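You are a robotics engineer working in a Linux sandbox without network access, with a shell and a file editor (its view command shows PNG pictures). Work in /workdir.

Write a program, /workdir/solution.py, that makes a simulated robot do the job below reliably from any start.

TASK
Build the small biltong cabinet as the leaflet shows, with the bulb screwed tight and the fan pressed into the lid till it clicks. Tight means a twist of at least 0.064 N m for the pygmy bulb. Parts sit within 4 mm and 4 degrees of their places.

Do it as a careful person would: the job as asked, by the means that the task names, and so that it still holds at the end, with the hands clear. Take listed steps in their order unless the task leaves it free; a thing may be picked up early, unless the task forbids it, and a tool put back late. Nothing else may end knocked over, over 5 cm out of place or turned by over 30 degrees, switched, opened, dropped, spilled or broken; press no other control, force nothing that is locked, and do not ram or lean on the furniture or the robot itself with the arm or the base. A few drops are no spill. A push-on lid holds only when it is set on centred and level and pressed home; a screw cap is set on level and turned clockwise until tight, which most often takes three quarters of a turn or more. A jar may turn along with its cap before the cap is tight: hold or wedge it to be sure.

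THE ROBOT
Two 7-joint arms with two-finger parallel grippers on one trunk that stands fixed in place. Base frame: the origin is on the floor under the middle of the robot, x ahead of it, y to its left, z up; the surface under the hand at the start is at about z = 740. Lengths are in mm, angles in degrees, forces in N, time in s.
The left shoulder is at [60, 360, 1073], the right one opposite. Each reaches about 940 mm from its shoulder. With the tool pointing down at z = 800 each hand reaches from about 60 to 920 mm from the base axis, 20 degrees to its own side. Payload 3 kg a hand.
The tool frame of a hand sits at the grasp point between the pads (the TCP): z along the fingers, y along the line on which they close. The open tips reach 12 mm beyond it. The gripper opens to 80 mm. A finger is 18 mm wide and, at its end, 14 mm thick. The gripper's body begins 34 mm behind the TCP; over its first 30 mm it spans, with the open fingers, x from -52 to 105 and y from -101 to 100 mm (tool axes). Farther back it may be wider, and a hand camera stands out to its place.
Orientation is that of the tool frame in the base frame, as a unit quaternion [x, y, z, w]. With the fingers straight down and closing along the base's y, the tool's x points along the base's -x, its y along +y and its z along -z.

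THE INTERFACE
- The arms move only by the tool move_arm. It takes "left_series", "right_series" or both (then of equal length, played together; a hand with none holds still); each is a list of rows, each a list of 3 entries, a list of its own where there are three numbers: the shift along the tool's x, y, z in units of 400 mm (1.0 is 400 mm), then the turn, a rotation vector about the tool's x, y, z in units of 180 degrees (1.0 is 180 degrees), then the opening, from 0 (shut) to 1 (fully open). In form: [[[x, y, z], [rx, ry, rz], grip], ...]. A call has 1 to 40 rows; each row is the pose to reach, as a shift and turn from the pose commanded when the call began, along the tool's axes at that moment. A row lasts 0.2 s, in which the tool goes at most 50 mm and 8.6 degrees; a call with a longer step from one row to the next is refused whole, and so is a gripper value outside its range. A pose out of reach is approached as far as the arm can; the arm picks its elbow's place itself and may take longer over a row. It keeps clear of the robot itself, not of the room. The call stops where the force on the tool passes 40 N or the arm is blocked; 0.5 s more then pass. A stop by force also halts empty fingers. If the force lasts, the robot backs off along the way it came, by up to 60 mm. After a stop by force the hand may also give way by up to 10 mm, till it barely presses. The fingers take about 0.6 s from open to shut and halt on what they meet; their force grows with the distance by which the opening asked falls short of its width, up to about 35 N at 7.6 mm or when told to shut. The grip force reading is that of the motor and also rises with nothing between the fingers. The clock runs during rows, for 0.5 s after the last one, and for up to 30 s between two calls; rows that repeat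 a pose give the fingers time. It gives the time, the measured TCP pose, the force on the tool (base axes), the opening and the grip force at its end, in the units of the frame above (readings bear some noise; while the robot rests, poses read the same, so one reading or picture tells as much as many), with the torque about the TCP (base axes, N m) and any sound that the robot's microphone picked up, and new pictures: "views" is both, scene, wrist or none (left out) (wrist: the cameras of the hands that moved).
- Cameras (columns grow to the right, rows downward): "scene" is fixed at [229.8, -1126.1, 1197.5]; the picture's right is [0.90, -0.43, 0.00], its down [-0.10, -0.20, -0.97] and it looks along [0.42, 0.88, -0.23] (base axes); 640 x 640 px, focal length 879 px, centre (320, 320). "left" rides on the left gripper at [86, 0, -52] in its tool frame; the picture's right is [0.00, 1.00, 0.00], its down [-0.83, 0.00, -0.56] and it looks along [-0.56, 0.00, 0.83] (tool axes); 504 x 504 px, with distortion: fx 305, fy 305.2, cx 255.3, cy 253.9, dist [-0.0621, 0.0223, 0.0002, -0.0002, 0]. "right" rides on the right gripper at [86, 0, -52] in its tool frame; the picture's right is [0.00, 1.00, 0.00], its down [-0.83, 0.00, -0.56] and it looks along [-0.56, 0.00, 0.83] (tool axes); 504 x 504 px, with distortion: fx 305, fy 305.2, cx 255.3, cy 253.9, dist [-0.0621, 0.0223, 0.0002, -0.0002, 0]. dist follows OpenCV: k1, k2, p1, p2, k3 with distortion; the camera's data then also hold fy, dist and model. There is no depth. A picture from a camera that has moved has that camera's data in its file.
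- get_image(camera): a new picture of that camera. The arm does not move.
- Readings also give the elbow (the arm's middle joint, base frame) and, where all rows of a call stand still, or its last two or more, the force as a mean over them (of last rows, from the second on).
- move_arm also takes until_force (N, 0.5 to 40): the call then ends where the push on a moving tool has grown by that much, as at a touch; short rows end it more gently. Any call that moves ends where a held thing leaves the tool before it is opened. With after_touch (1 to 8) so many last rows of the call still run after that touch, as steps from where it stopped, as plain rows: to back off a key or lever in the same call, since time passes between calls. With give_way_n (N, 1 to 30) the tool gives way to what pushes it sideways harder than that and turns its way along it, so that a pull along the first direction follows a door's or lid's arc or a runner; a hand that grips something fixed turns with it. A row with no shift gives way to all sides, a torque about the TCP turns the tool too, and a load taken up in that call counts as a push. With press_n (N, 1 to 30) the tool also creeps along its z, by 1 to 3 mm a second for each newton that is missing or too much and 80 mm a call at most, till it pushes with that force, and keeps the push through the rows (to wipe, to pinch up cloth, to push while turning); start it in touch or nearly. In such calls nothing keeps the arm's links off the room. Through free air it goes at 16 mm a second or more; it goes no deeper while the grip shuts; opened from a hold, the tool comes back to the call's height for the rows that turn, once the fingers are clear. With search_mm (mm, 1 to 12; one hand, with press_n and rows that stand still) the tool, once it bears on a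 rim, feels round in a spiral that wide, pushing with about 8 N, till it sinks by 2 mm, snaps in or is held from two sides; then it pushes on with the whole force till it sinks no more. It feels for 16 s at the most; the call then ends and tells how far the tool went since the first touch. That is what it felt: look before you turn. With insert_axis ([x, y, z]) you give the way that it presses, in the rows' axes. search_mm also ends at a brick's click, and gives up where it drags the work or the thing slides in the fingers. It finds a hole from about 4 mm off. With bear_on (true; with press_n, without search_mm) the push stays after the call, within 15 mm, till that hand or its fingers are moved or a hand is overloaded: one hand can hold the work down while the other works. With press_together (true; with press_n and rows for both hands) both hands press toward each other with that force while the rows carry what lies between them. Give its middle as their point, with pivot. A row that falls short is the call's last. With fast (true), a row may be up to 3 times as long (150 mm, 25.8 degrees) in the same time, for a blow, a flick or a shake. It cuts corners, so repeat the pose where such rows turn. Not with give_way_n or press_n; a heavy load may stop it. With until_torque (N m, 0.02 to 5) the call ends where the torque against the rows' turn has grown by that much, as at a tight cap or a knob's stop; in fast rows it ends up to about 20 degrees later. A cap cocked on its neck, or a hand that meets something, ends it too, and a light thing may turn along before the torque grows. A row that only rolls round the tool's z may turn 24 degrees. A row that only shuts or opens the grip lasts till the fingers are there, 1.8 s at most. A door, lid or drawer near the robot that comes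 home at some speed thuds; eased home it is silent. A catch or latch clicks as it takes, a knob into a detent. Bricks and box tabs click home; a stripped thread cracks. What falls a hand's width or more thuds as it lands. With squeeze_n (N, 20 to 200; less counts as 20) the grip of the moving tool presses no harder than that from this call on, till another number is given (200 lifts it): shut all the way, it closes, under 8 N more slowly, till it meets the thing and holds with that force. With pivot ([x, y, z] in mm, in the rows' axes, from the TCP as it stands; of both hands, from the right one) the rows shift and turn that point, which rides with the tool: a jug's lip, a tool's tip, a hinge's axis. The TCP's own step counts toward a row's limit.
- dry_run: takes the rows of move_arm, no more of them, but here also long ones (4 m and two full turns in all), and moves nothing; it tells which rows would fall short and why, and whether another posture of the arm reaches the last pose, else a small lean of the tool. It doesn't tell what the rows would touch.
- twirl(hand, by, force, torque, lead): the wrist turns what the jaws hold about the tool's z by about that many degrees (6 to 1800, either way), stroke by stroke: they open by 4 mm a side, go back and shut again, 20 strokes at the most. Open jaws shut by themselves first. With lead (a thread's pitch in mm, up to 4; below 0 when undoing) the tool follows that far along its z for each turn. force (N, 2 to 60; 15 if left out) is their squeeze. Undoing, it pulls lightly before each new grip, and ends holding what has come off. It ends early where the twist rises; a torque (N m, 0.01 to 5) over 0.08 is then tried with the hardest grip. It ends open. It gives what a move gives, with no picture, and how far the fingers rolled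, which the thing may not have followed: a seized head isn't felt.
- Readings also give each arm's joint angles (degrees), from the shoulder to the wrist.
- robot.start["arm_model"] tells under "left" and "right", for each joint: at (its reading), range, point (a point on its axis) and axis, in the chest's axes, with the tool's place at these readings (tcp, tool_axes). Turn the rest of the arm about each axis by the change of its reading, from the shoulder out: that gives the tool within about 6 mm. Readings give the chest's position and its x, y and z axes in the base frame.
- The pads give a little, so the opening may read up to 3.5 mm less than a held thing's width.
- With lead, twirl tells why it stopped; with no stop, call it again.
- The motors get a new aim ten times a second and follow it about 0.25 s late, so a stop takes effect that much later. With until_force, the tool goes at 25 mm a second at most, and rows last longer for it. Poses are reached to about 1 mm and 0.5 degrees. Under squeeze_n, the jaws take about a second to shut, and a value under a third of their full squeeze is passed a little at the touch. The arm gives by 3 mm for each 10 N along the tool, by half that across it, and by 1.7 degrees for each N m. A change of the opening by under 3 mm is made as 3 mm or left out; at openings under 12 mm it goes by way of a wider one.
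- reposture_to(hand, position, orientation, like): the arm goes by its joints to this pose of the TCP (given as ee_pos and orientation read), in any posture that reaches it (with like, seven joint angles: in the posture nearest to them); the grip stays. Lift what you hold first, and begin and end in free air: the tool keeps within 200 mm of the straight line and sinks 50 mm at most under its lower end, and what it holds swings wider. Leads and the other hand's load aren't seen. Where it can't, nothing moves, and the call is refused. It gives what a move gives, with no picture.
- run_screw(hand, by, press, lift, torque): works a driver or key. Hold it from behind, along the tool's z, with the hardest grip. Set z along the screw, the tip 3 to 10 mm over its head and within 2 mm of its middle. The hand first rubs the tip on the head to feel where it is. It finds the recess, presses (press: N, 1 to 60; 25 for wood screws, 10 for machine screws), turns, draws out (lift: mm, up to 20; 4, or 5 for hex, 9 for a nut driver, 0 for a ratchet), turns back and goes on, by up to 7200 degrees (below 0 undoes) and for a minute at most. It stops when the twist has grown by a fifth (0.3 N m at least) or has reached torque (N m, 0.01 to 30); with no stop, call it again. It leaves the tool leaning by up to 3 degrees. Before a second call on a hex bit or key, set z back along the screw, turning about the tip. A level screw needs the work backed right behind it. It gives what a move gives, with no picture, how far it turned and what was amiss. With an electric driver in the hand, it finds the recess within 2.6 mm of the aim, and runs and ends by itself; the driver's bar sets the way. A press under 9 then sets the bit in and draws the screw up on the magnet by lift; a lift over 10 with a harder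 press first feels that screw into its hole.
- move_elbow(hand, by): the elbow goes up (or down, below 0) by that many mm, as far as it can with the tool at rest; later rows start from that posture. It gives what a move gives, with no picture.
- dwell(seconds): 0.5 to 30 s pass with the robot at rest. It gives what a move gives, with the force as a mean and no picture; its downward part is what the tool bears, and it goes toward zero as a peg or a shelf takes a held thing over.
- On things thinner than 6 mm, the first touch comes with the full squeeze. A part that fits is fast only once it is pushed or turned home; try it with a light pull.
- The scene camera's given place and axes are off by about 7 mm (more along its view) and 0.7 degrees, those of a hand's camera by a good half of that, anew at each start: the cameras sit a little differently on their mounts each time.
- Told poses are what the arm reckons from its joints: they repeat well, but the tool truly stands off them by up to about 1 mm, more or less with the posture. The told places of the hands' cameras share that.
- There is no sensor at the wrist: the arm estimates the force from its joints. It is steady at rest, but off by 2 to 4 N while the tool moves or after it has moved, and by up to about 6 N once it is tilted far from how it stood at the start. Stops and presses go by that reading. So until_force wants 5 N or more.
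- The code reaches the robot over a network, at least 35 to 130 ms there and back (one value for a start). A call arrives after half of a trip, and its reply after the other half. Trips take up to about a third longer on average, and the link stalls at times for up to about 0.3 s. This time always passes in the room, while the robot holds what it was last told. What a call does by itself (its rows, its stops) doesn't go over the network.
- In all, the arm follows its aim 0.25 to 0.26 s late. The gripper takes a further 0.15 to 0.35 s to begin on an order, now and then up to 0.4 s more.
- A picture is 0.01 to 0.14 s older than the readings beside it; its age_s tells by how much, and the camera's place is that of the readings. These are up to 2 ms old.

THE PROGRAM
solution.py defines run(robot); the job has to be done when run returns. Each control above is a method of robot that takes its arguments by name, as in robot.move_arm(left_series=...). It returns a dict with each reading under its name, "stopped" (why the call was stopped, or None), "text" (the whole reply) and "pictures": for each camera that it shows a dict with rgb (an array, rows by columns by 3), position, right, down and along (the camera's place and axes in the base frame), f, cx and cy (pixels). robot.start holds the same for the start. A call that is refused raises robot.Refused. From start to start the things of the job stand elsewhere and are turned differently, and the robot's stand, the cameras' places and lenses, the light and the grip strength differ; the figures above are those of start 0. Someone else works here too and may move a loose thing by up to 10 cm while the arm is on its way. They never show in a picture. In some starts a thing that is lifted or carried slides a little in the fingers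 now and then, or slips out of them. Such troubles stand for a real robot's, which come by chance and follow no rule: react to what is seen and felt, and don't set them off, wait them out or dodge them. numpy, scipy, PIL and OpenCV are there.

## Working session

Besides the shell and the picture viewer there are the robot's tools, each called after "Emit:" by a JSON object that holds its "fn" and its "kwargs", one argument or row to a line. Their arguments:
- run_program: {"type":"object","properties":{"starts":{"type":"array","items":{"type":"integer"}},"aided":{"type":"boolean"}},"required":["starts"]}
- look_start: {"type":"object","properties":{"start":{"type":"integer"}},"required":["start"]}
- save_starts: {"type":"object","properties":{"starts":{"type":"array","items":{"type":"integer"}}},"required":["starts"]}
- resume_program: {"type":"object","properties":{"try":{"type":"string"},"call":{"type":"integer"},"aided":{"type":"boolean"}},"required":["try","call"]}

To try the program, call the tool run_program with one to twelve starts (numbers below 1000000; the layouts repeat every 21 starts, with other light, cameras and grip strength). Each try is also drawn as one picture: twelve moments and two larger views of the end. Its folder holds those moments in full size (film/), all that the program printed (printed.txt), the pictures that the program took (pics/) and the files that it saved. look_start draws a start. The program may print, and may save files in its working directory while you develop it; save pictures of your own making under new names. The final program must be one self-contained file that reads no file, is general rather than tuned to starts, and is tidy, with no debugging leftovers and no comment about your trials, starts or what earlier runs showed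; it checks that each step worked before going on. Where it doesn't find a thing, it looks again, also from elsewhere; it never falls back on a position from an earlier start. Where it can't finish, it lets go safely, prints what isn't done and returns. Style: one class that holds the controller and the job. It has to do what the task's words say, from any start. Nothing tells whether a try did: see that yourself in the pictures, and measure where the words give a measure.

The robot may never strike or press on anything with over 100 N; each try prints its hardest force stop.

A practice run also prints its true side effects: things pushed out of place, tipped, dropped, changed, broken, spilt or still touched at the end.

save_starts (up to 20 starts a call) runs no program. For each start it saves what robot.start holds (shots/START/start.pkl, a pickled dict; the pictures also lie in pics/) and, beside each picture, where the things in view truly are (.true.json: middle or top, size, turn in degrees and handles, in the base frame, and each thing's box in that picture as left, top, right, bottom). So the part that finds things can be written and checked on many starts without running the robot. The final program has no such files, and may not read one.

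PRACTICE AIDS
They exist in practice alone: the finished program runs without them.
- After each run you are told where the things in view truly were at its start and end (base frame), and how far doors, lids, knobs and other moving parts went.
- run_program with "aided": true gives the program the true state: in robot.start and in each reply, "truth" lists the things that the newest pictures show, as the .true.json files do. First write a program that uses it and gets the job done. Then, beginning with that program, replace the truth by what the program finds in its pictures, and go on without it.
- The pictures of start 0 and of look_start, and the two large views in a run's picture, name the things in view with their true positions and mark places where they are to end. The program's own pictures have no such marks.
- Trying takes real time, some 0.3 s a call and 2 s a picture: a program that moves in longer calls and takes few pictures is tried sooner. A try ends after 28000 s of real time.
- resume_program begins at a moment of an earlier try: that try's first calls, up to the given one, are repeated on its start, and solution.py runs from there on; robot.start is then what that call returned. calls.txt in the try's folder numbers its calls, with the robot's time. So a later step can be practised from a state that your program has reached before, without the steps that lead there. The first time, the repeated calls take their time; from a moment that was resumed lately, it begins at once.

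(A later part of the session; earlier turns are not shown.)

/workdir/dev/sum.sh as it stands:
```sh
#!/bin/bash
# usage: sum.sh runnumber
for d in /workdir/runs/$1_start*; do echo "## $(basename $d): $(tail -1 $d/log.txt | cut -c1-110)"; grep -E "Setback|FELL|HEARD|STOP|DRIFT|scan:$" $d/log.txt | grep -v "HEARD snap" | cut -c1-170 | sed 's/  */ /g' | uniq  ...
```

Emit:
{"fn": "run_program", "kwargs": {
  "starts": [13,14,15,16,17,18,19,2,3,5,6,11],
  "aided": true
}}

```text
start 13: the program ran to its end; ended at 916 s after 441 calls; force stops 0; side effects: none; picture: runs/026_start13/film.png
truly, at the start (base frame, mm): cabinet base middle [774.0, 182.0, 768.0], turned -96.0 degrees; grooved post middle [738.0, 417.0, 843.0], turned -90.0 degrees; grooved post middle [738.0, 353.0, 843.0], turned -90.0 degrees; grooved post middle [802.0, 417.0, 843.0], turned -90.0 degrees; grooved post middle [802.0, 353.0, 843.0], turned -90.0 degrees; clear wide panel middle [810.0, 555.0, 832.0], turned -90.0 degrees; notched end panel middle [690.0, 555.0, 832.0], turned -90.0 degrees; clear wide panel middle [870.0, 555.0, 832.0], turned -90.0 degrees; notched end panel middle [750.0, 555.0, 832.0], turned -90.0 degrees; hanging rod middle [660.0, -150.0, 764.0], turned -90.0 degrees; hanging rod middle [694.0, -150.0, 764.0], turned -90.0 degrees; hanging rod middle [730.0, -150.0, 764.0], turned -90.0 degrees; slotted drip shield middle [850.0, 17.0, 778.0], turned -88.0 degrees; cabinet lid middle [855.0, -148.0, 756.0], turned -86.0 degrees; pygmy bulb middle [670.0, 15.0, 771.0], turned -90.0 degrees; blue fan middle [757.0, 22.0, 756.0], turned -90.0 degrees
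truly, at the end (base frame, mm): cabinet base middle [598.0, 160.0, 768.0], turned -90.0 degrees; grooved post middle [658.0, 245.0, 848.0], turned -90.0 degrees; grooved post middle [658.0, 75.0, 848.0], turned -90.0 degrees; grooved post middle [538.0, 245.0, 847.0], turned -90.0 degrees; grooved post middle [538.0, 75.0, 847.0], turned -90.0 degrees; clear wide panel middle [538.0, 160.0, 859.0], turned 90.0 degrees; notched end panel middle [597.0, 75.0, 859.0], turned -180.0 degrees; clear wide panel middle [658.0, 161.0, 859.0], turned 90.0 degrees; notched end panel middle [597.0, 245.0, 859.0], turned -180.0 degrees; hanging rod middle [628.0, 159.0, 928.0], turned -90.0 degrees; hanging rod middle [598.0, 159.0, 928.0], turned -90.0 degrees; hanging rod middle [566.0, 158.0, 928.0], turned -90.0 degrees; slotted drip shield middle [599.0, 160.0, 813.0], turned -78.0 degrees; cabinet lid middle [596.0, 159.0, 953.0], turned -90.0 degrees; blue fan middle [596.0, 159.0, 970.0], turned -79.0 degrees; clear lamp glass middle [650.0, 810.0, 785.0], turned -90.0 degrees
The cabinet is built.

start 14: the program ran to its end; ended at 915 s after 438 calls; force stops 0; side effects: none; picture: runs/026_start14/film.png
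truly, at the start (base frame, mm): cabinet base middle [754.0, 186.0, 768.0], turned -102.0 degrees; grooved post middle [738.0, 417.0, 843.0], turned -90.0 degrees; grooved post middle [738.0, 353.0, 843.0], turned -90.0 degrees; grooved post middle [802.0, 417.0, 843.0], turned -90.0 degrees; grooved post middle [802.0, 353.0, 843.0], turned -90.0 degrees; clear wide panel middle [810.0, 555.0, 832.0], turned -90.0 degrees; notched end panel middle [690.0, 555.0, 832.0], turned -90.0 degrees; clear wide panel middle [870.0, 555.0, 832.0], turned -90.0 degrees; notched end panel middle [750.0, 555.0, 832.0], turned -90.0 degrees; hanging rod middle [660.0, -150.0, 764.0], turned -90.0 degrees; hanging rod middle [694.0, -150.0, 764.0], turned -90.0 degrees; hanging rod middle [730.0, -150.0, 764.0], turned -90.0 degrees; slotted drip shield middle [847.0, -9.0, 778.0], turned -71.0 degrees; cabinet lid middle [868.0, -186.0, 756.0], turned -102.0 degrees; pygmy bulb middle [670.0, 15.0, 771.0], turned -90.0 degrees; blue fan middle [765.0, 16.0, 756.0], turned -78.0 degrees
truly, at the end (base frame, mm): cabinet base middle [600.0, 159.0, 768.0], turned -90.0 degrees; grooved post middle [659.0, 244.0, 848.0], turned -90.0 degrees; grooved post middle [659.0, 74.0, 847.0], turned -90.0 degrees; grooved post middle [540.0, 244.0, 847.0], turned -90.0 degrees; grooved post middle [540.0, 74.0, 847.0], turned -89.0 degrees; clear wide panel middle [539.0, 160.0, 859.0], turned 90.0 degrees; notched end panel middle [599.0, 74.0, 859.0], turned 180.0 degrees; clear wide panel middle [660.0, 159.0, 859.0], turned 90.0 degrees; notched end panel middle [600.0, 244.0, 859.0], turned 180.0 degrees; hanging rod middle [630.0, 159.0, 928.0], turned -90.0 degrees; hanging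 rod middle [599.0, 160.0, 928.0], turned -90.0 degrees; hanging rod middle [569.0, 160.0, 928.0], turned -90.0 degrees; slotted drip shield middle [600.0, 159.0, 813.0], turned -51.0 degrees; cabinet lid middle [599.0, 160.0, 953.0], turned -90.0 degrees; blue fan middle [599.0, 160.0, 970.0], turned -68.0 degrees
The cabinet is built.

start 15: the program ran to its end; ended at 725 s after 327 calls; force stops 0; side effects: none; picture: runs/026_start15/film.png
truly, at the start (base frame, mm): cabinet base middle [796.0, 172.0, 768.0], turned -89.0 degrees; grooved post middle [738.0, 417.0, 843.0], turned -90.0 degrees; grooved post middle [738.0, 353.0, 843.0], turned -90.0 degrees; grooved post middle [802.0, 417.0, 843.0], turned -90.0 degrees; grooved post middle [802.0, 353.0, 843.0], turned -90.0 degrees; clear wide panel middle [810.0, 555.0, 832.0], turned -90.0 degrees; notched end panel middle [690.0, 555.0, 832.0], turned -90.0 degrees; clear wide panel middle [870.0, 555.0, 832.0], turned -90.0 degrees; notched end panel middle [750.0, 555.0, 832.0], turned -90.0 degrees; hanging rod middle [660.0, -150.0, 764.0], turned -90.0 degrees; hanging rod middle [694.0, -150.0, 764.0], turned -90.0 degrees; hanging rod middle [730.0, -150.0, 764.0], turned -90.0 degrees; slotted drip shield middle [834.0, 13.0, 778.0], turned -101.0 degrees; cabinet lid middle [849.0, -161.0, 756.0], turned -89.0 degrees; pygmy bulb middle [670.0, 15.0, 771.0], turned -90.0 degrees; blue fan middle [654.0, 108.0, 756.0], turned -70.0 degrees
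truly, at the end (base frame, mm): cabinet base middle [601.0, 159.0, 768.0], turned -90.0 degrees; grooved post middle [662.0, 244.0, 847.0], turned -90.0 degrees; grooved post middle [661.0, 74.0, 847.0], turned -91.0 degrees; grooved post middle [541.0, 75.0, 847.0], turned -90.0 degrees; grooved post middle [541.0, 244.0, 847.0], turned -90.0 degrees; clear wide panel middle [541.0, 160.0, 859.0], turned 90.0 degrees; notched end panel middle [600.0, 75.0, 859.0], turned 180.0 degrees; clear wide panel middle [662.0, 159.0, 859.0], turned 90.0 degrees; notched end panel middle [601.0, 244.0, 859.0], turned -180.0 degrees; hanging rod middle [660.0, -150.0, 764.0], turned -90.0 degrees; hanging rod middle [694.0, -150.0, 764.0], turned -90.0 degrees; hanging rod middle [730.0, -150.0, 764.0], turned -90.0 degrees; slotted drip shield middle [602.0, 159.0, 813.0], turned -91.0 degrees; cabinet lid middle [849.0, -161.0, 756.0], turned -89.0 degrees; blue fan middle [560.0, -150.0, 756.0], turned 10.0 degrees; clear lamp glass middle [650.0, 810.0, 785.0], turned -90.0 degrees
Stopped, as the rod can't be reached. Not done: rod, rod, rod, lid, fan.

start 16: the program ran to its end; ended at 1009 s after 496 calls; force stops 0; side effects: none; picture: runs/026_start16/film.png
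truly, at the start (base frame, mm): cabinet base middle [811.0, 188.0, 768.0], turned -69.0 degrees; grooved post middle [738.0, 417.0, 843.0], turned -90.0 degrees; grooved post middle [738.0, 353.0, 843.0], turned -90.0 degrees; grooved post middle [802.0, 417.0, 843.0], turned -90.0 degrees; grooved post middle [802.0, 353.0, 843.0], turned -90.0 degrees; clear wide panel middle [810.0, 555.0, 832.0], turned -90.0 degrees; notched end panel middle [690.0, 555.0, 832.0], turned -90.0 degrees; clear wide panel middle [870.0, 555.0, 832.0], turned -90.0 degrees; notched end panel middle [750.0, 555.0, 832.0], turned -90.0 degrees; hanging rod middle [660.0, -150.0, 764.0], turned -90.0 degrees; hanging rod middle [694.0, -150.0, 764.0], turned -90.0 degrees; hanging rod middle [730.0, -150.0, 764.0], turned -90.0 degrees; slotted drip shield middle [854.0, -2.0, 778.0], turned -73.0 degrees; cabinet lid middle [889.0, -180.0, 756.0], turned -89.0 degrees; pygmy bulb middle [670.0, 15.0, 771.0], turned -90.0 degrees; blue fan middle [641.0, 77.0, 756.0], turned -55.0 degrees
truly, at the end (base frame, mm): cabinet base middle [597.0, 159.0, 768.0], turned -91.0 degrees; grooved post middle [658.0, 243.0, 847.0], turned -91.0 degrees; grooved post middle [655.0, 73.0, 848.0], turned -91.0 degrees; grooved post middle [536.0, 75.0, 847.0], turned -91.0 degrees; grooved post middle [539.0, 245.0, 848.0], turned -91.0 degrees; clear wide panel middle [537.0, 161.0, 859.0], turned 89.0 degrees; notched end panel middle [596.0, 74.0, 859.0], turned 179.0 degrees; clear wide panel middle [657.0, 159.0, 859.0], turned 89.0 degrees; notched end panel middle [598.0, 244.0, 859.0], turned 179.0 degrees; hanging rod middle [627.0, 158.0, 928.0], turned -91.0 degrees; hanging rod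 middle [597.0, 159.0, 928.0], turned -91.0 degrees; hanging rod middle [565.0, 160.0, 928.0], turned -91.0 degrees; slotted drip shield middle [597.0, 159.0, 813.0], turned -53.0 degrees; cabinet lid middle [597.0, 158.0, 953.0], turned -91.0 degrees; blue fan middle [597.0, 158.0, 970.0], turned -127.0 degrees
The cabinet is built.

start 17: the program ran to its end; ended at 528 s after 216 calls; force stops 0; side effects: none; picture: runs/026_start17/film.png
truly, at the start (base frame, mm): cabinet base middle [804.0, 187.0, 768.0], turned -106.0 degrees; grooved post middle [738.0, 417.0, 843.0], turned -90.0 degrees; grooved post middle [738.0, 353.0, 843.0], turned -90.0 degrees; grooved post middle [802.0, 417.0, 843.0], turned -90.0 degrees; grooved post middle [802.0, 353.0, 843.0], turned -90.0 degrees; clear wide panel middle [810.0, 555.0, 832.0], turned -90.0 degrees; notched end panel middle [690.0, 555.0, 832.0], turned -90.0 degrees; clear wide panel middle [870.0, 555.0, 832.0], turned -90.0 degrees; notched end panel middle [750.0, 555.0, 832.0], turned -90.0 degrees; hanging rod middle [660.0, -150.0, 764.0], turned -90.0 degrees; hanging rod middle [694.0, -150.0, 764.0], turned -90.0 degrees; hanging rod middle [730.0, -150.0, 764.0], turned -90.0 degrees; slotted drip shield middle [877.0, -25.0, 778.0], turned -94.0 degrees; cabinet lid middle [853.0, -198.0, 756.0], turned -96.0 degrees; pygmy bulb middle [670.0, 15.0, 771.0], turned -90.0 degrees; blue fan middle [753.0, 11.0, 756.0], turned -120.0 degrees
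truly, at the end (base frame, mm): cabinet base middle [659.0, 172.0, 768.0], turned -97.0 degrees; grooved post middle [738.0, 417.0, 843.0], turned -90.0 degrees; grooved post middle [738.0, 353.0, 843.0], turned -90.0 degrees; grooved post middle [802.0, 417.0, 843.0], turned -90.0 degrees; grooved post middle [802.0, 353.0, 843.0], turned -90.0 degrees; clear wide panel middle [810.0, 555.0, 832.0], turned -90.0 degrees; notched end panel middle [690.0, 555.0, 832.0], turned -90.0 degrees; clear wide panel middle [870.0, 555.0, 832.0], turned -90.0 degrees; notched end panel middle [750.0, 555.0, 832.0], turned -90.0 degrees; hanging rod middle [660.0, -150.0, 764.0], turned -90.0 degrees; hanging rod middle [694.0, -150.0, 764.0], turned -90.0 degrees; hanging rod middle [730.0, -150.0, 764.0], turned -90.0 degrees; slotted drip shield middle [877.0, -25.0, 778.0], turned -94.0 degrees; cabinet lid middle [853.0, -198.0, 756.0], turned -96.0 degrees; pygmy bulb middle [659.0, 172.0, 811.0], turned -97.0 degrees; blue fan middle [753.0, 11.0, 756.0], turned -120.0 degrees
Stopped, as the cabinet is not to be seen. Not done: bulb, shield, post, post, post, post, end panel, end panel, clear panel, clear panel, rod, rod, rod, lid, fan.

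start 18: the program ran to its end; ended at 947 s after 451 calls; force stops 0; side effects: none; picture: runs/026_start18/film.png
truly, at the start (base frame, mm): cabinet base middle [794.0, 185.0, 768.0], turned -106.0 degrees; grooved post middle [738.0, 417.0, 843.0], turned -90.0 degrees; grooved post middle [738.0, 353.0, 843.0], turned -90.0 degrees; grooved post middle [802.0, 417.0, 843.0], turned -90.0 degrees; grooved post middle [802.0, 353.0, 843.0], turned -90.0 degrees; clear wide panel middle [810.0, 555.0, 832.0], turned -90.0 degrees; notched end panel middle [690.0, 555.0, 832.0], turned -90.0 degrees; clear wide panel middle [870.0, 555.0, 832.0], turned -90.0 degrees; notched end panel middle [750.0, 555.0, 832.0], turned -90.0 degrees; hanging rod middle [660.0, -150.0, 764.0], turned -90.0 degrees; hanging rod middle [694.0, -150.0, 764.0], turned -90.0 degrees; hanging rod middle [730.0, -150.0, 764.0], turned -90.0 degrees; slotted drip shield middle [837.0, -25.0, 778.0], turned -106.0 degrees; cabinet lid middle [846.0, -191.0, 756.0], turned -88.0 degrees; pygmy bulb middle [670.0, 15.0, 771.0], turned -90.0 degrees; blue fan middle [759.0, 13.0, 756.0], turned -103.0 degrees
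truly, at the end (base frame, mm): cabinet base middle [599.0, 159.0, 768.0], turned -90.0 degrees; grooved post middle [658.0, 244.0, 848.0], turned -90.0 degrees; grooved post middle [659.0, 74.0, 848.0], turned -91.0 degrees; grooved post middle [539.0, 73.0, 848.0], turned -89.0 degrees; grooved post middle [539.0, 243.0, 848.0], turned -91.0 degrees; clear wide panel middle [659.0, 158.0, 859.0], turned 90.0 degrees; notched end panel middle [599.0, 73.0, 859.0], turned -180.0 degrees; clear wide panel middle [538.0, 159.0, 859.0], turned 90.0 degrees; notched end panel middle [598.0, 244.0, 859.0], turned -179.0 degrees; hanging rod middle [630.0, 158.0, 928.0], turned -90.0 degrees; hanging rod middle [598.0, 158.0, 928.0], turned -90.0 degrees; hanging rod middle [567.0, 157.0, 928.0], turned -90.0 degrees; slotted drip shield middle [598.0, 158.0, 813.0], turned -85.0 degrees; cabinet lid middle [597.0, 158.0, 953.0], turned -90.0 degrees
The cabinet is built.

start 19: the program ran to its end; ended at 626 s after 308 calls; force stops 0; side effects: none; picture: runs/026_start19/film.png
truly, at the start (base frame, mm): cabinet base middle [773.0, 202.0, 768.0], turned -99.0 degrees; grooved post middle [738.0, 417.0, 843.0], turned -90.0 degrees; grooved post middle [738.0, 353.0, 843.0], turned -90.0 degrees; grooved post middle [802.0, 417.0, 843.0], turned -90.0 degrees; grooved post middle [802.0, 353.0, 843.0], turned -90.0 degrees; clear wide panel middle [810.0, 555.0, 832.0], turned -90.0 degrees; notched end panel middle [690.0, 555.0, 832.0], turned -90.0 degrees; clear wide panel middle [870.0, 555.0, 832.0], turned -90.0 degrees; notched end panel middle [750.0, 555.0, 832.0], turned -90.0 degrees; hanging rod middle [660.0, -150.0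, 764.0], turned -90.0 degrees; hanging rod middle [694.0, -150.0, 764.0], turned -90.0 degrees; hanging rod middle [730.0, -150.0, 764.0], turned -90.0 degrees; slotted drip shield middle [867.0, 39.0, 778.0], turned -94.0 degrees; cabinet lid middle [843.0, -142.0, 756.0], turned -91.0 degrees; pygmy bulb middle [670.0, 15.0, 771.0], turned -90.0 degrees; blue fan middle [735.0, 11.0, 756.0], turned -111.0 degrees
truly, at the end (base frame, mm): cabinet base middle [598.0, 158.0, 768.0], turned -90.0 degrees; grooved post middle [738.0, 417.0, 843.0], turned -90.0 degrees; grooved post middle [738.0, 353.0, 843.0], turned -90.0 degrees; grooved post middle [802.0, 417.0, 843.0], turned -90.0 degrees; grooved post middle [802.0, 353.0, 843.0], turned -90.0 degrees; clear wide panel middle [810.0, 555.0, 832.0], turned -90.0 degrees; notched end panel middle [690.0, 555.0, 832.0], turned -90.0 degrees; clear wide panel middle [870.0, 555.0, 832.0], turned -90.0 degrees; notched end panel middle [750.0, 555.0, 832.0], turned -90.0 degrees; hanging rod middle [660.0, -150.0, 764.0], turned -90.0 degrees; hanging rod middle [694.0, -150.0, 764.0], turned -90.0 degrees; hanging rod middle [730.0, -150.0, 764.0], turned -90.0 degrees; slotted drip shield middle [953.0, -10.0, 780.0], turned -170.0 degrees; cabinet lid middle [843.0, -143.0, 756.0], turned -91.0 degrees; pygmy bulb middle [598.0, 158.0, 811.0], turned -98.0 degrees; blue fan middle [735.0, 11.0, 756.0], turned -111.0 degrees
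Stopped, as no shield is to be seen. Not done: shield, post, post, post, post, end panel, end panel, clear panel, clear panel, rod, rod, rod, lid, fan.

start 2: the program ran to its end; ended at 906 s after 446 calls; force stops 0; side effects: none; picture: runs/026_start2/film.png
truly, at the start (base frame, mm): cabinet base middle [754.0, 204.0, 768.0], turned -95.0 degrees; grooved post middle [738.0, 417.0, 843.0], turned -90.0 degrees; grooved post middle [738.0, 353.0, 843.0], turned -90.0 degrees; grooved post middle [802.0, 417.0, 843.0], turned -90.0 degrees; grooved post middle [802.0, 353.0, 843.0], turned -90.0 degrees; clear wide panel middle [810.0, 555.0, 832.0], turned -90.0 degrees; notched end panel middle [690.0, 555.0, 832.0], turned -90.0 degrees; clear wide panel middle [870.0, 555.0, 832.0], turned -90.0 degrees; notched end panel middle [750.0, 555.0, 832.0], turned -90.0 degrees; hanging rod middle [660.0, -150.0, 764.0], turned -90.0 degrees; hanging rod middle [694.0, -150.0, 764.0], turned -90.0 degrees; hanging rod middle [730.0, -150.0, 764.0], turned -90.0 degrees; slotted drip shield middle [854.0, 9.0, 778.0], turned -85.0 degrees; cabinet lid middle [857.0, -169.0, 756.0], turned -88.0 degrees; pygmy bulb middle [670.0, 15.0, 771.0], turned -90.0 degrees; blue fan middle [772.0, 42.0, 756.0], turned -82.0 degrees
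truly, at the end (base frame, mm): cabinet base middle [599.0, 160.0, 768.0], turned -90.0 degrees; grooved post middle [659.0, 244.0, 847.0], turned -90.0 degrees; grooved post middle [658.0, 74.0, 847.0], turned -91.0 degrees; grooved post middle [538.0, 75.0, 847.0], turned -90.0 degrees; grooved post middle [539.0, 245.0, 847.0], turned -91.0 degrees; clear wide panel middle [538.0, 160.0, 859.0], turned 90.0 degrees; notched end panel middle [598.0, 75.0, 859.0], turned -180.0 degrees; clear wide panel middle [659.0, 160.0, 859.0], turned 90.0 degrees; notched end panel middle [598.0, 245.0, 859.0], turned -180.0 degrees; hanging rod middle [629.0, 160.0, 928.0], turned -90.0 degrees; hanging rod middle [598.0, 160.0, 928.0], turned -90.0 degrees; hanging rod middle [567.0, 160.0, 928.0], turned -90.0 degrees; slotted drip shield middle [599.0, 159.0, 813.0], turned -65.0 degrees; cabinet lid middle [598.0, 159.0, 953.0], turned -91.0 degrees; blue fan middle [598.0, 159.0, 970.0], turned -74.0 degrees; clear lamp glass middle [650.0, 810.0, 785.0], turned -90.0 degrees
The cabinet is built.

start 3: the program ran to its end; ended at 1035 s after 500 calls; force stops 0; side effects: none; picture: runs/026_start3/film.png
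truly, at the start (base frame, mm): cabinet base middle [787.0, 185.0, 768.0], turned -101.0 degrees; grooved post middle [738.0, 417.0, 843.0], turned -90.0 degrees; grooved post middle [738.0, 353.0, 843.0], turned -90.0 degrees; grooved post middle [802.0, 417.0, 843.0], turned -90.0 degrees; grooved post middle [802.0, 353.0, 843.0], turned -90.0 degrees; clear wide panel middle [810.0, 555.0, 832.0], turned -90.0 degrees; notched end panel middle [690.0, 555.0, 832.0], turned -90.0 degrees; clear wide panel middle [870.0, 555.0, 832.0], turned -90.0 degrees; notched end panel middle [750.0, 555.0, 832.0], turned -90.0 degrees; hanging rod middle [660.0, -150.0, 764.0], turned -90.0 degrees; hanging rod middle [694.0, -150.0, 764.0], turned -90.0 degrees; hanging rod middle [730.0, -150.0, 764.0], turned -90.0 degrees; slotted drip shield middle [837.0, 5.0, 778.0], turned -95.0 degrees; cabinet lid middle [854.0, -158.0, 756.0], turned -88.0 degrees; pygmy bulb middle [670.0, 15.0, 771.0], turned -90.0 degrees; blue fan middle [741.0, 17.0, 756.0], turned -95.0 degrees
truly, at the end (base frame, mm): cabinet base middle [598.0, 159.0, 768.0], turned -91.0 degrees; grooved post middle [660.0, 243.0, 847.0], turned -91.0 degrees; grooved post middle [656.0, 73.0, 847.0], turned -92.0 degrees; grooved post middle [539.0, 245.0, 847.0], turned -92.0 degrees; grooved post middle [536.0, 75.0, 847.0], turned -90.0 degrees; clear wide panel middle [537.0, 161.0, 859.0], turned 89.0 degrees; notched end panel middle [595.0, 74.0, 859.0], turned 179.0 degrees; clear wide panel middle [658.0, 159.0, 859.0], turned 89.0 degrees; notched end panel middle [598.0, 244.0, 859.0], turned 179.0 degrees; hanging rod middle [628.0, 159.0, 928.0], turned -91.0 degrees; hanging rod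 middle [597.0, 158.0, 928.0], turned -91.0 degrees; hanging rod middle [566.0, 160.0, 928.0], turned -91.0 degrees; slotted drip shield middle [598.0, 159.0, 813.0], turned -97.0 degrees; cabinet lid middle [597.0, 159.0, 953.0], turned -91.0 degrees; blue fan middle [597.0, 159.0, 970.0], turned -79.0 degrees; clear lamp glass middle [650.0, 810.0, 785.0], turned -90.0 degrees
The cabinet is built.

start 5: the program ran to its end; ended at 764 s after 348 calls; force stops 0; side effects: none; picture: runs/026_start5/film.png
truly, at the start (base frame, mm): cabinet base middle [821.0, 187.0, 768.0], turned -102.0 degrees; grooved post middle [738.0, 417.0, 843.0], turned -90.0 degrees; grooved post middle [738.0, 353.0, 843.0], turned -90.0 degrees; grooved post middle [802.0, 417.0, 843.0], turned -90.0 degrees; grooved post middle [802.0, 353.0, 843.0], turned -90.0 degrees; clear wide panel middle [810.0, 555.0, 832.0], turned -90.0 degrees; notched end panel middle [690.0, 555.0, 832.0], turned -90.0 degrees; clear wide panel middle [870.0, 555.0, 832.0], turned -90.0 degrees; notched end panel middle [750.0, 555.0, 832.0], turned -90.0 degrees; hanging rod middle [660.0, -150.0, 764.0], turned -90.0 degrees; hanging rod middle [694.0, -150.0, 764.0], turned -90.0 degrees; hanging rod middle [730.0, -150.0, 764.0], turned -90.0 degrees; slotted drip shield middle [844.0, 19.0, 778.0], turned -84.0 degrees; cabinet lid middle [863.0, -152.0, 756.0], turned -77.0 degrees; pygmy bulb middle [670.0, 15.0, 771.0], turned -90.0 degrees; blue fan middle [747.0, 11.0, 756.0], turned -83.0 degrees
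truly, at the end (base frame, mm): cabinet base middle [598.0, 160.0, 768.0], turned -89.0 degrees; grooved post middle [658.0, 246.0, 847.0], turned -90.0 degrees; grooved post middle [659.0, 75.0, 847.0], turned -90.0 degrees; grooved post middle [538.0, 244.0, 847.0], turned -89.0 degrees; grooved post middle [539.0, 75.0, 847.0], turned -89.0 degrees; clear wide panel middle [538.0, 159.0, 859.0], turned 90.0 degrees; notched end panel middle [598.0, 75.0, 859.0], turned -180.0 degrees; clear wide panel middle [749.0, 36.0, 766.0], turned 168.0 degrees; notched end panel middle [598.0, 245.0, 859.0], turned -179.0 degrees; hanging rod middle [660.0, -150.0, 764.0], turned -90.0 degrees; hanging rod middle [694.0, -150.0, 764.0], turned -90.0 degrees; hanging rod middle [730.0, -150.0, 764.0], turned -90.0 degrees; slotted drip shield middle [599.0, 160.0, 813.0], turned -74.0 degrees; cabinet lid middle [863.0, -152.0, 756.0], turned -77.0 degrees; blue fan middle [560.0, -150.0, 756.0], turned -93.0 degrees; clear lamp glass middle [650.0, 810.0, 785.0], turned -90.0 degrees
Stopped, as the clear panel can't be reached. Not done: clear panel, rod, rod, rod, lid, fan.

start 6: the program ran to its end; ended at 1106 s after 549 calls; force stops 0; side effects: none; picture: runs/026_start6/film.png
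truly, at the start (base frame, mm): cabinet base middle [794.0, 180.0, 768.0], turned -97.0 degrees; grooved post middle [738.0, 417.0, 843.0], turned -90.0 degrees; grooved post middle [738.0, 353.0, 843.0], turned -90.0 degrees; grooved post middle [802.0, 417.0, 843.0], turned -90.0 degrees; grooved post middle [802.0, 353.0, 843.0], turned -90.0 degrees; clear wide panel middle [810.0, 555.0, 832.0], turned -90.0 degrees; notched end panel middle [690.0, 555.0, 832.0], turned -90.0 degrees; clear wide panel middle [870.0, 555.0, 832.0], turned -90.0 degrees; notched end panel middle [750.0, 555.0, 832.0], turned -90.0 degrees; hanging rod middle [660.0, -150.0, 764.0], turned -90.0 degrees; hanging rod middle [694.0, -150.0, 764.0], turned -90.0 degrees; hanging rod middle [730.0, -150.0, 764.0], turned -90.0 degrees; slotted drip shield middle [873.0, -29.0, 778.0], turned -75.0 degrees; cabinet lid middle [856.0, -198.0, 756.0], turned -92.0 degrees; pygmy bulb middle [670.0, 15.0, 771.0], turned -90.0 degrees; blue fan middle [789.0, -23.0, 756.0], turned -102.0 degrees
truly, at the end (base frame, mm): cabinet base middle [599.0, 160.0, 768.0], turned -91.0 degrees; grooved post middle [660.0, 244.0, 847.0], turned -91.0 degrees; grooved post middle [657.0, 74.0, 847.0], turned -91.0 degrees; grooved post middle [537.0, 76.0, 847.0], turned -91.0 degrees; grooved post middle [540.0, 246.0, 847.0], turned -91.0 degrees; clear wide panel middle [810.0, 555.0, 832.0], turned -90.0 degrees; notched end panel middle [551.0, 177.0, 820.0], turned 145.0 degrees; clear wide panel middle [870.0, 555.0, 832.0], turned -90.0 degrees; notched end panel middle [596.0, 75.0, 859.0], turned 179.0 degrees; hanging rod middle [660.0, -150.0, 764.0], turned -90.0 degrees; hanging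 rod middle [694.0, -150.0, 764.0], turned -90.0 degrees; hanging rod middle [730.0, -150.0, 764.0], turned -90.0 degrees; slotted drip shield middle [599.0, 159.0, 813.0], turned -56.0 degrees; cabinet lid middle [856.0, -198.0, 756.0], turned -92.0 degrees; blue fan middle [560.0, -151.0, 756.0], turned -102.0 degrees; clear lamp glass middle [650.0, 810.0, 785.0], turned -90.0 degrees
Stopped, as no end panel is to be seen. Not done: end panel, clear panel, clear panel, rod, rod, rod, lid, fan.

start 11: the program ran to its end; ended at 882 s after 423 calls; force stops 0; side effects: none; picture: runs/026_start11/film.png
truly, at the start (base frame, mm): cabinet base middle [755.0, 180.0, 768.0], turned -83.0 degrees; grooved post middle [738.0, 417.0, 843.0], turned -90.0 degrees; grooved post middle [738.0, 353.0, 843.0], turned -90.0 degrees; grooved post middle [802.0, 417.0, 843.0], turned -90.0 degrees; grooved post middle [802.0, 353.0, 843.0], turned -90.0 degrees; clear wide panel middle [810.0, 555.0, 832.0], turned -90.0 degrees; notched end panel middle [690.0, 555.0, 832.0], turned -90.0 degrees; clear wide panel middle [870.0, 555.0, 832.0], turned -90.0 degrees; notched end panel middle [750.0, 555.0, 832.0], turned -90.0 degrees; hanging rod middle [660.0, -150.0, 764.0], turned -90.0 degrees; hanging rod middle [694.0, -150.0, 764.0], turned -90.0 degrees; hanging rod middle [730.0, -150.0, 764.0], turned -90.0 degrees; slotted drip shield middle [855.0, 15.0, 778.0], turned -90.0 degrees; cabinet lid middle [874.0, -147.0, 756.0], turned -80.0 degrees; pygmy bulb middle [670.0, 15.0, 771.0], turned -90.0 degrees; blue fan middle [745.0, 20.0, 756.0], turned -85.0 degrees
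truly, at the end (base frame, mm): cabinet base middle [599.0, 160.0, 768.0], turned -91.0 degrees; grooved post middle [659.0, 244.0, 847.0], turned -91.0 degrees; grooved post middle [658.0, 74.0, 847.0], turned -91.0 degrees; grooved post middle [540.0, 245.0, 847.0], turned -91.0 degrees; grooved post middle [538.0, 75.0, 847.0], turned -90.0 degrees; clear wide panel middle [538.0, 161.0, 859.0], turned 89.0 degrees; notched end panel middle [597.0, 75.0, 859.0], turned 179.0 degrees; clear wide panel middle [659.0, 160.0, 859.0], turned 90.0 degrees; notched end panel middle [599.0, 245.0, 859.0], turned 180.0 degrees; hanging rod middle [629.0, 160.0, 928.0], turned -91.0 degrees; hanging rod middle [597.0, 160.0, 928.0], turned -90.0 degrees; hanging rod middle [567.0, 160.0, 928.0], turned -91.0 degrees; slotted drip shield middle [599.0, 160.0, 813.0], turned -80.0 degrees; cabinet lid middle [598.0, 161.0, 953.0], turned -91.0 degrees; blue fan middle [598.0, 161.0, 970.0], turned -75.0 degrees; clear lamp glass middle [650.0, 810.0, 785.0], turned -90.0 degrees
The cabinet is built.
```

```bash
cd /workdir/dev; ./sum.sh 026 9 | sed 's/the commanded pose is now the measured one//; s/stopped in row/row/'
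```

```text
## 026_start11: The cabinet is built.
## 026_start13: The cabinet is built.
## 026_start14: The cabinet is built.
## 026_start15: Stopped, as the rod can't be reached. Not done: rod, rod, rod, lid, fan.
 [320] t=713 DRIFT clear panel [3. 0.3 0.9] tilt 1 at [663.0, 160.0, 869.0] tcp [662.7 203. 933.4] w 4.1
Setback: the rod can't be reached.
## 026_start16: The cabinet is built.
 [236] t=524 DRIFT post [ 1.6 0.4 -2.9] tilt 1 at [539.0, 245.0, 870.0] tcp [541.3 245.3 971.8] w 19.2
 [250] t=546 DRIFT post [ 3.3 0.2 -0.6] tilt 2 at [539.0, 244.0, 872.0] tcp [542.2 244.3 973.3] w 19.2
 [262] t=563 DRIFT post [ 5.3 0.4 -0.8] tilt 2 at [539.0, 244.0, 872.0] tcp [543.2 243.4 972.9] w 19.4
 [275] t=582 DRIFT post [ 2.5 -0.1 -4.2] tilt 1 at [541.0, 243.0, 873.0] tcp [542.6 242.7 970.1] w 19.4
## 026_start17:    [211] t=518 jaws 48 -> 47.9 [658.3 172.  825.2]
Setback: the bulb doesn't sit right.
Setback: the cabinet is not to be seen.
## 026_start18: The cabinet is built.
 v55 scan:
## 026_start19: Stopped, as no shield is to be seen. Not done: shield, post, post, post, post, end panel, end panel, clear pan
 [114] t=309 HEARD thud
 [114] t=309 STOP row 4 (left hand): the held thing left the tool;  [780.6, 78.8, 937.2] 38.4
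 FELL shield from [866.9 39.3 740. ] bottom 875.0 [([953.0, -10.0, 780.0], 119)]
 [117] t=309 DRIFT shield [ 88.5 26.5 216.8] tilt 119 at [953.0, -10.0, 780.0] tcp [780.6 78.8 937.2] w 38.4
Setback: the shield slipped out of the fingers.
 v30 scan:
 v35 scan:
 v40 scan:
 v43 scan:
## 026_start2: The cabinet is built.
 [169] t=400 STOP row 4 (left hand): the held thing left the tool;  [738.3, 417.2, 976.9] 0.0
 FELL post from [738.1 416.7 746. ] bottom 786.0 [([738.0, 417.0, 844.0], 0), ([658.0, 74.0, 848.0], 0), ([802.0, 417.0, 843.0], 0), ([802.0, 353.0, 843.0], 0)]
 [172] t=400 DRIFT post [-0.1 -1. 58.3] tilt 0 at [738.0, 417.0, 844.0] tcp [738.3 417.2 976.9] w 0.0
Setback: the post slipped out of the fingers.
## 026_start3: The cabinet is built.
 v29 scan:
 [406] t=872 STOP row 5 (right hand): the held thing left the tool;  [731.1, -168.4, 922.1] 0.0
 FELL rod from [ 730.4 -148.3 764. ] bottom 803.0 [([628.0, 159.0, 928.0], 9), ([597.0, 158.0, 928.0], 9), ([732.0, -132.0, 764.0], 9)]
 [409] t=872 DRIFT rod [-17.5 -0.3 156.3] tilt 9 at [732.0, -132.0, 764.0] tcp [ 731.1 -168.4 922.1] w 0.0
Setback: the rod slipped out of the fingers.
 [445] t=937 HEARD thud
 [445] t=937 STOP row 7 (right hand): the held thing left the tool;  [852.8, -156.3, 991.2] 0.0
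 FELL lid from [ 853.6 -156.1 740. ] bottom 780.0 [([850.0, -159.0, 756.0], 0)]
 [448] t=937 DRIFT lid [-47.1 -0.3 215.1] tilt 0 at [850.0, -159.0, 756.0] tcp [ 852.8 -156.3 991.2] w 0.0
## 026_start5: Stopped, as the clear panel can't be reached. Not done: clear panel, rod, rod, rod, lid, fan.
 [304] t=680 HEARD thud
 [304] t=680 STOP row 5 (left hand): the held thing left the tool;  [708.4, 248.0, 1107.5] 0.0
 FELL clear panel from [870.1 554.3 748. ] bottom 964.0 [([538.0, 159.0, 859.0], 0), ([749.0, 36.0, 766.0], 84)]
 [307] t=680 DRIFT clear panel [ 43.4 -196.4 183.9] tilt 1 at [537.0, 159.0, 859.0] tcp [ 708.4 248. 1107.5] w 0.0
Setback: the clear panel slipped out of the fingers.
 v60 scan:
 v65 scan:
Setback: the clear panel can't be reached.
## 026_start6: Stopped, as no end panel is to be seen. Not done: end panel, clear panel, clear panel, rod, rod, rod, lid, fan
 [28] t=78 STOP row 5 (left hand): the held thing left the tool;  [673.1, 168.5, 837.2] 0.0
 FELL base from [793.5 180.9 740. ] bottom 780.0 [([741.0, 174.0, 768.0], 0)]
 [31] t=78 DRIFT base [-64.5 20. 39.6] tilt 0 at [741.0, 174.0, 768.0] tcp [673.1 168.5 837.2] w 0.0
Setback: the base slipped out of the fingers.
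 [263] t=566 HEARD thud
 [263] t=566 STOP row 8 (left hand): the held thing left the tool;  [640.4, 307.8, 1111.5] 0.0
 FELL end panel from [690.3 554.5 748. ] bottom 967.0 [([551.0, 177.0, 820.0], 90), ([750.0, 555.0, 832.0], 0)]
 [266] t=566 DRIFT end panel [172.2 -23.1 224.3] tilt 89 at [553.0, 177.0, 826.0] tcp [ 640.4 307.8 1111.5] w 0.0
Setback: the end panel slipped out of the fingers.
```

```bash
cd /workdir/runs; c(){ cut -c1-190 $1/log.txt | sed 's/  */ /g'; }; c 026_start15 | sed -n '3p;/install rod/,$p' | head -6; echo; c 026_start17 | sed -n '4,$p' | head -42
```

```text
 v5 scan: fan(651,109,740) clear panel(808,554,748) bulb(666,17,744) shield(834,14,740) post(736,352,746) clear panel(868,554,748) base(792,170,740) post(735,417,746) rod(689,-151,764) rod
== [325] t=720 real=1172 install rod
 no grasp rod [ 660.2 -149. 764. ]
Setback: the rod can't be reached.
 no grasp rod [ 660.2 -149. 764. ]
Setback: the rod can't be reached.

== [18] t=28 real=535 clear_site 40
== [18] t=28 real=535 place_base ()
 grasp base left [804.4 188.1 797. 0. 0. -16.7] cost 0 over -32
 v6 see_loose base q0.86 at [804.6 187.8 740. ] d [ 0.2 -0.3 0. ] [-0. 0. 0.3] err [0.6 0.8 0.5] tilt 0 dyaw -0.4
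 v7 close_in base q0.78 at [804.5 187.8 739.8] d [-0.1 0. -0.2] [ 0. -0. 0.] err [0.5 0.8 0.3] tilt 0 dyaw -0.4
 [28] t=78 jaws 0 -> 27.9 [803.9 187.3 796.6]
 v8 see_load base q 0.77 0.77 0.37 d [ 0.1 -0. -0.4] [ 0.5 -0.5 -0. ] err [ 0.2 -0.3 -0.8] tilt 1 dyaw -0.3
 sink to -10.0 F7: -0.8 True [-0.7 -0.9] [-1.1, -0.9, -4.9]
 [34] t=90 jaws 60 -> 59.8 [598.1 160.4 796.6]
== [36] t=93 real=573 calibrate left
 v9 see_cabinet base q0.88 at [599.3 161.6 739. ] d [ 1.3 1.6 -1. ] [ 0. -0. -0.6] err [ 1.3 0.6 -0.5] tilt 0 dyaw -0.6
 mount left [-1.88, -0.31, 13.45] [0.1, -0.42, 1.41] cab [596.5 159.6 732. ] -2.13
== [54] t=115 real=590 calibrate right
 v17 see_cabinet base q0.03 at [597.1 166.3 732.4] d [0.6 6.7 0.4] [-0. -0. 1.] err [-67.9 -6.7 -7.1] tilt 0 dyaw -1.1
 v18 see_cabinet base q0.04 at [599.7 164.5 731.5] d [ 3.2 4.9 -0.5] [-0. -0. 0.7] err [-65.3 -8.5 -8. ] tilt 0 dyaw -1.4
 v19 see_cabinet base q0.08 at [591.5 168.6 731.3] d [-5. 9. -0.7] [-0. 0. 3.5] err [-73.5 -4.4 -8.2] tilt 0 dyaw 1.4
 mount right [2.06, -2.21, -4.28] [0.3, -0.17, -0.11] cab [664.9 174.3 739.9] -0.35
== [81] t=166 real=632 install bulb
 grasp bulb right [670.2 17.7 786. -0. 0. 30. ] cost 0 over -77
 v27 see_loose bulb q0.90 at [669.9 15.6 744. ] d [-0.3 -2.1 0. ] [-0. 0. -0.] err [-0.1 0.6 0.5] tilt 0
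 [88] t=180 jaws 0 -> 26.9 [669.4 15.2 785.7]
 v28 see_load bulb q 0.47 0.49 0.49 d [ 0.2 -0. 0.6] [ 0. 0.2 -0. ] err [-0.1 0.7 0.5] tilt 1
 v28 see_cabinet base q0.87 at [664.7 174.3 740. ] d [-0.1 0.1 0. ] [0. 0. 0.] err [-0.3 1.3 0.5] tilt 0 dyaw -0.3
 lined up in 4 [0.53, 0.28, 19.64] [-0.28, -0.08, 0.0]
 sink to 6.0 F7: 7.9 False [0.3 0.1] [2.3, 1.1, 1.8]
 sink to -1.5 F8: 7.9 True [0.3 0.1] [-0.5, -0.6, 1.1]
 twirl 720.0 [663.1, 173.8, 829.4] 
 twirl 351.0 [661.8, 173.3, 826.6] t rose to the torque asked for
 twirl 2.0 [661.7, 173.4, 826.6] t rose to the torque asked for
 [103] t=311 jaws 48 -> 48.3 [661.7 173.5 826.6]
 v29 examine bulb q0.72 at [661.5 172.1 783.5] d [-3.2 -2.2 -0.9] [-0. -0.2 0. ] err [0.4 1.2 0. ] tilt 0
 v30 examine bulb q0.73 at [661.9 171.9 783. ] d [-2.8 -2.5 -1.4] [ 0. -0.3 0. ] err [ 0.8 0.9 -0.5] tilt 0
 v31 examine bulb q0.76 at [661.6 172.3 782.8] d [-3.1 -2.1 -1.6] [ 0.4 -0.1 0. ] err [ 0.5 1.1 -0.7] tilt 0
Setback: the bulb doesn't sit right.
 grasp bulb right [661.5 172. 824.8 0.4 -0.1 39.7] cost 17 over 3
 v32 see_loose bulb q0.76 at [661.2 172.1 782.8] d [-0.4 -0.2 0. ] [-0. 0. 0.] err [ 0.2 0.9 -0.7] tilt 0
 [121] t=340 jaws 0 -> 26.9 [660.9 171.5 824.5]
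 v33 see_load bulb q 0.42 0.41 0.41 d [-0. 0.1 1.4] [ 0. 0.3 -0. ] err [-0.5 0.8 0.3] tilt 0
 v33 see_cabinet base q0.03 at [663.5 174. 740.3] d [-1.2 -0.4 0.4] [ 0. -0. -0.7] err [ 6.5 7. -111.2] tilt 0 dyaw 5.0
 v34 see_cabinet base q0.02 at [668.1 171.2 739.8] d [ 3.4 -3.1 -0.2] [0. 0. 0.7] err [ 44.1 32.2 -102.7] tilt 0 dyaw 4.4
 v35 see_cabinet base q0.01 at [665.3 170.2 740. ] d [ 0.6 -4.1 0.1] [ 0. 0. -0.6] err [ 1.3 50.2 -103.5] tilt 0 dyaw 44.1
 v36 see_cabinet base q0.02 at [668.6 171.5 740.7] d [ 3.8 -2.8 0.7] [-0. -0. 1.4] err [ 56.6 -12.5 -102.8] tilt 0 dyaw -34.9
```

```bash
cd /workdir/runs; c(){ cut -c1-190 $1/log.txt | sed 's/  */ /g'; }; c 026_start16 | awk '/install post/{n++} n==4' | head -42;  c 026_start15 | awk '/install clear/{n++} n==2' | head -22
```

```text
== [205] t=474 real=897 install post
 grasp post left [802.9 351.4 918.5 -0. 0. -0.3] cost 0 over -55
 v44 see_loose post q0.74 at [802.5 353. 746. ] d [-0.5 1.5 0. ] [-0. -0. 0.4] err [ 0.5 -0. 0.5] tilt 0 dyaw 0.0
 [212] t=487 jaws 0 -> 19.9 [802.5 352.9 919.5]
 v45 see_load post q 0.57 0.48 0.56 d [ 0.4 0.1 -1.9] [-0.1 0. 0.1] err [ 1.2 -0.1 27.5] tilt 0 dyaw 0.2
 v45 see_cabinet base q0.67 at [597.4 159.1 739.6] d [-0. -0.2 -0.3] [ 0. -0. -0.] err [0.4 0.1 0.1] tilt 0 dyaw 0.2
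 lined up in 2 [0.33, 0.09, 32.13] [-0.19, 0.06, 0.06]
 sink to 18.5 F7: 27.9 True [-0.3 -0.3] [-0.5, 0.5, 0.7]
 v46 see_load post q 0.43 0.51 0.58 d [ 2.3 0.2 -19.4] [0. 2.1 1.3] err [0.3 0.2 5.3] tilt 0 dyaw 1.6
 v46 see_cabinet base q0.67 at [597.8 159.1 739.8] d [ 0.4 -0. -0.1] [ 0. -0. -0.] err [0.8 0.1 0.3] tilt 0 dyaw 0.2
 lined up in 2 [0.4, -0.17, 31.83] [0.22, 0.24, -0.06]
 sink to 18.5 F7: 29.9 True [0.1 0.3] [-0.2, 0.4, -0.7]
 v47 see_load post q 0.61 0.69 0.62 d [-3.5 0.3 -5.7] [ 0.2 -2. 3. ] err [ 0.7 0.3 -5.9] tilt 2 dyaw 4.1
 v47 see_cabinet base q0.77 at [597.8 158.9 740.1] d [-0. -0.2 0.2] [ 0. -0. -0.] err [ 0.8 -0.1 0.6] tilt 0 dyaw 0.1
 lined up in 3 [-0.17, -0.03, 32.72] [0.1, 0.14, 0.12]
 sink to 18.5 F7: 17.8 False [ 0.5 -0.1] [0.6, -1.0, 0.2]
 sink to 12.0 F8: 16.8 True [ 0.2 -0.6] [1.5, -0.8, 1.3]
 [236] t=524 DRIFT post [ 1.6 0.4 -2.9] tilt 1 at [539.0, 245.0, 870.0] tcp [541.3 245.3 971.8] w 19.2
 sink to -9.0 F12: 13.7 True [ 0.8 -1.8] [-0.1, 0.2, -0.4]
 sink to -9.0 F18: 13.7 True [ 0.1 -1.8] [-0.2, -0.3, 0.7]
 v48 see_load post q 0.69 0.63 0.61 d [ 0. -0.2 2.4] [-0.1 0.1 0. ] err [ 0.8 0. -6.6] tilt 1 dyaw 3.9
 v48 see_cabinet base q0.71 at [597.5 159. 740. ] d [-0.3 0. 0.1] [-0. -0. 0.] err [ 0.5 -0. 0.5] tilt 0 dyaw 0.1
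 lined up in 3 [0.03, -0.31, 33.27] [-0.27, 0.34, -0.2]
 sink to 18.5 F7: 18.6 False [-0.3 -0. ] [0.9, -0.8, -0.1]
 sink to 12.0 F8: 18.6 True [-0.5 -0.5] [0.0, 0.6, -0.2]
 sink to 12.0 F12: 18.6 True [-0.8 -0.9] [0.7, 0.6, 0.2]
 [250] t=546 DRIFT post [ 3.3 0.2 -0.6] tilt 2 at [539.0, 244.0, 872.0] tcp [542.2 244.3 973.3] w 19.2
 sink to -9.0 F18: 17.7 True [-1.6 -7.7] [-0.8, -0.8, 1.2]
 v49 see_load post q 0.66 0.62 0.61 d [-0.2 0.2 1.8] [0.2 2.8 0.2] err [ 0.2 1.1 -5.4] tilt 3 dyaw 4.1
 v49 see_cabinet base q0.72 at [597.7 159.3 740. ] d [0.2 0.3 0.1] [ 0. -0. 0.] err [0.7 0.3 0.5] tilt 0 dyaw 0.2
 lined up in 3 [-0.12, 0.35, 32.11] [0.21, -0.0, 0.13]
 sink to 18.5 F7: 19.6 False [-0.4 0.4] [0.8, 0.2, 0.8]
 sink to 12.0 F8: 19.5 True [-0.5 0.6] [-0.6, -0.4, -0.9]
 sink to 12.0 F12: 19.6 True [-0.4 0.2] [-0.3, -0.7, -0.7]
 [262] t=563 DRIFT post [ 5.3 0.4 -0.8] tilt 2 at [539.0, 244.0, 872.0] tcp [543.2 243.4 972.9] w 19.4
 sink to -9.0 F18: 19.0 True [-1. -6.9] [0.5, 0.5, -0.1]
 v50 see_load post q 0.63 0.62 0.62 d [0.1 0.1 1.5] [-0. 2.7 0.1] err [ 0.2 1.3 -4.2] tilt 3 dyaw 4.4
 v50 see_cabinet base q0.73 at [597.7 159.2 740. ] d [ 0. -0. 0.1] [ 0. -0. 0.] err [0.7 0.2 0.5] tilt 0 dyaw 0.2
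 lined up in 4 [-0.28, 0.07, 32.43] [-0.28, -0.09, -0.1]
 sink to 18.5 F7: 19.0 False [ 0.4 -0.4] [0.1, -0.7, 0.2]
 sink to 12.0 F8: 19.0 True [ 0.3 -1.3] [0.8, -0.4, 0.2]
 sink to 12.0 F12: 18.9 True [-0.2 -1.4] [1.1, -0.5, 0.3]
== [299] t=664 real=1115 install clear panel
 grasp clear panel left [867.8 508.9 893.5 -0.1 -7. 89.3] cost 37 over -3
 v59 see_loose clear panel q0.45 at [869.9 553.8 748. ] d [ 1.5 -0.1 0. ] [0. 0. 0.7] err [-0.1 -1.2 0. ] tilt 0 dyaw -0.0
 [306] t=680 jaws 0 -> 4.9 [868. 508.8 893.4]
 v60 see_load clear panel q 0.55 0.56 0.62 d [-0.6 -0.1 -1.3] [-0. -0.6 -0. ] err [-0.5 -1.1 1.2] tilt 0 dyaw -0.3
 v60 see_cabinet frame q0.51 at [601. 158.2 739.5] d [ 0.2 -0.7 -0.2] [ 0. -0. -0.] 
 v60 between_supports post top q0.57 at [660.7 73.1 749.8] d [ 0.1 0.1 -0. ] [ 0. 0. -0.] err [-0.3 -0.9 0.3] tilt 0 dyaw 0.8
 v60 between_supports post top q0.59 at [661.4 242.9 749.8] d [ 0.1 -0. -0. ] [0. 0. 0.] err [-0.6 -1.1 0.3] tilt 0 dyaw -0.2
 lined up in 5 [-0.34, 0.18, 178.05] [-0.2, -0.08, -0.11]
 sink to 164.0 F7: 164.4 False [-0.2 -0.1] [-0.7, 1.1, 0.5]
 v61 see_load clear panel q 0.52 0.53 0.52 d [ 0.3 -0. -0.1] [ 0. -0. -0.] err [-1. -0.9 0.9] tilt 1 dyaw -0.4
 [320] t=713 DRIFT clear panel [3. 0.3 0.9] tilt 1 at [663.0, 160.0, 869.0] tcp [662.7 203. 933.4] w 4.1
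 sink to -9.0 F8: 1.4 True [0.5 0.9] [-1.9, 3.5, 1.8]
 [322] t=717 jaws 28 -> 28.1 [662.7 203.1 922.5]
 v62 examine clear panel q0.68 at [661.3 158.2 774.1] d [-0.2 0.2 -0.6] [-0.1 -0. -0. ] err [-0.6 -0.8 -0.9] tilt 0 dyaw -0.3
== [325] t=720 real=1172 install rod
 no grasp rod [ 660.2 -149. 764. ]
Setback: the rod can't be reached.
 no grasp rod [ 660.2 -149. 764. ]
Setback: the rod can't be reached.
 no grasp rod [ 660.2 -149. 764. ]
Setback: the rod can't be reached.
```

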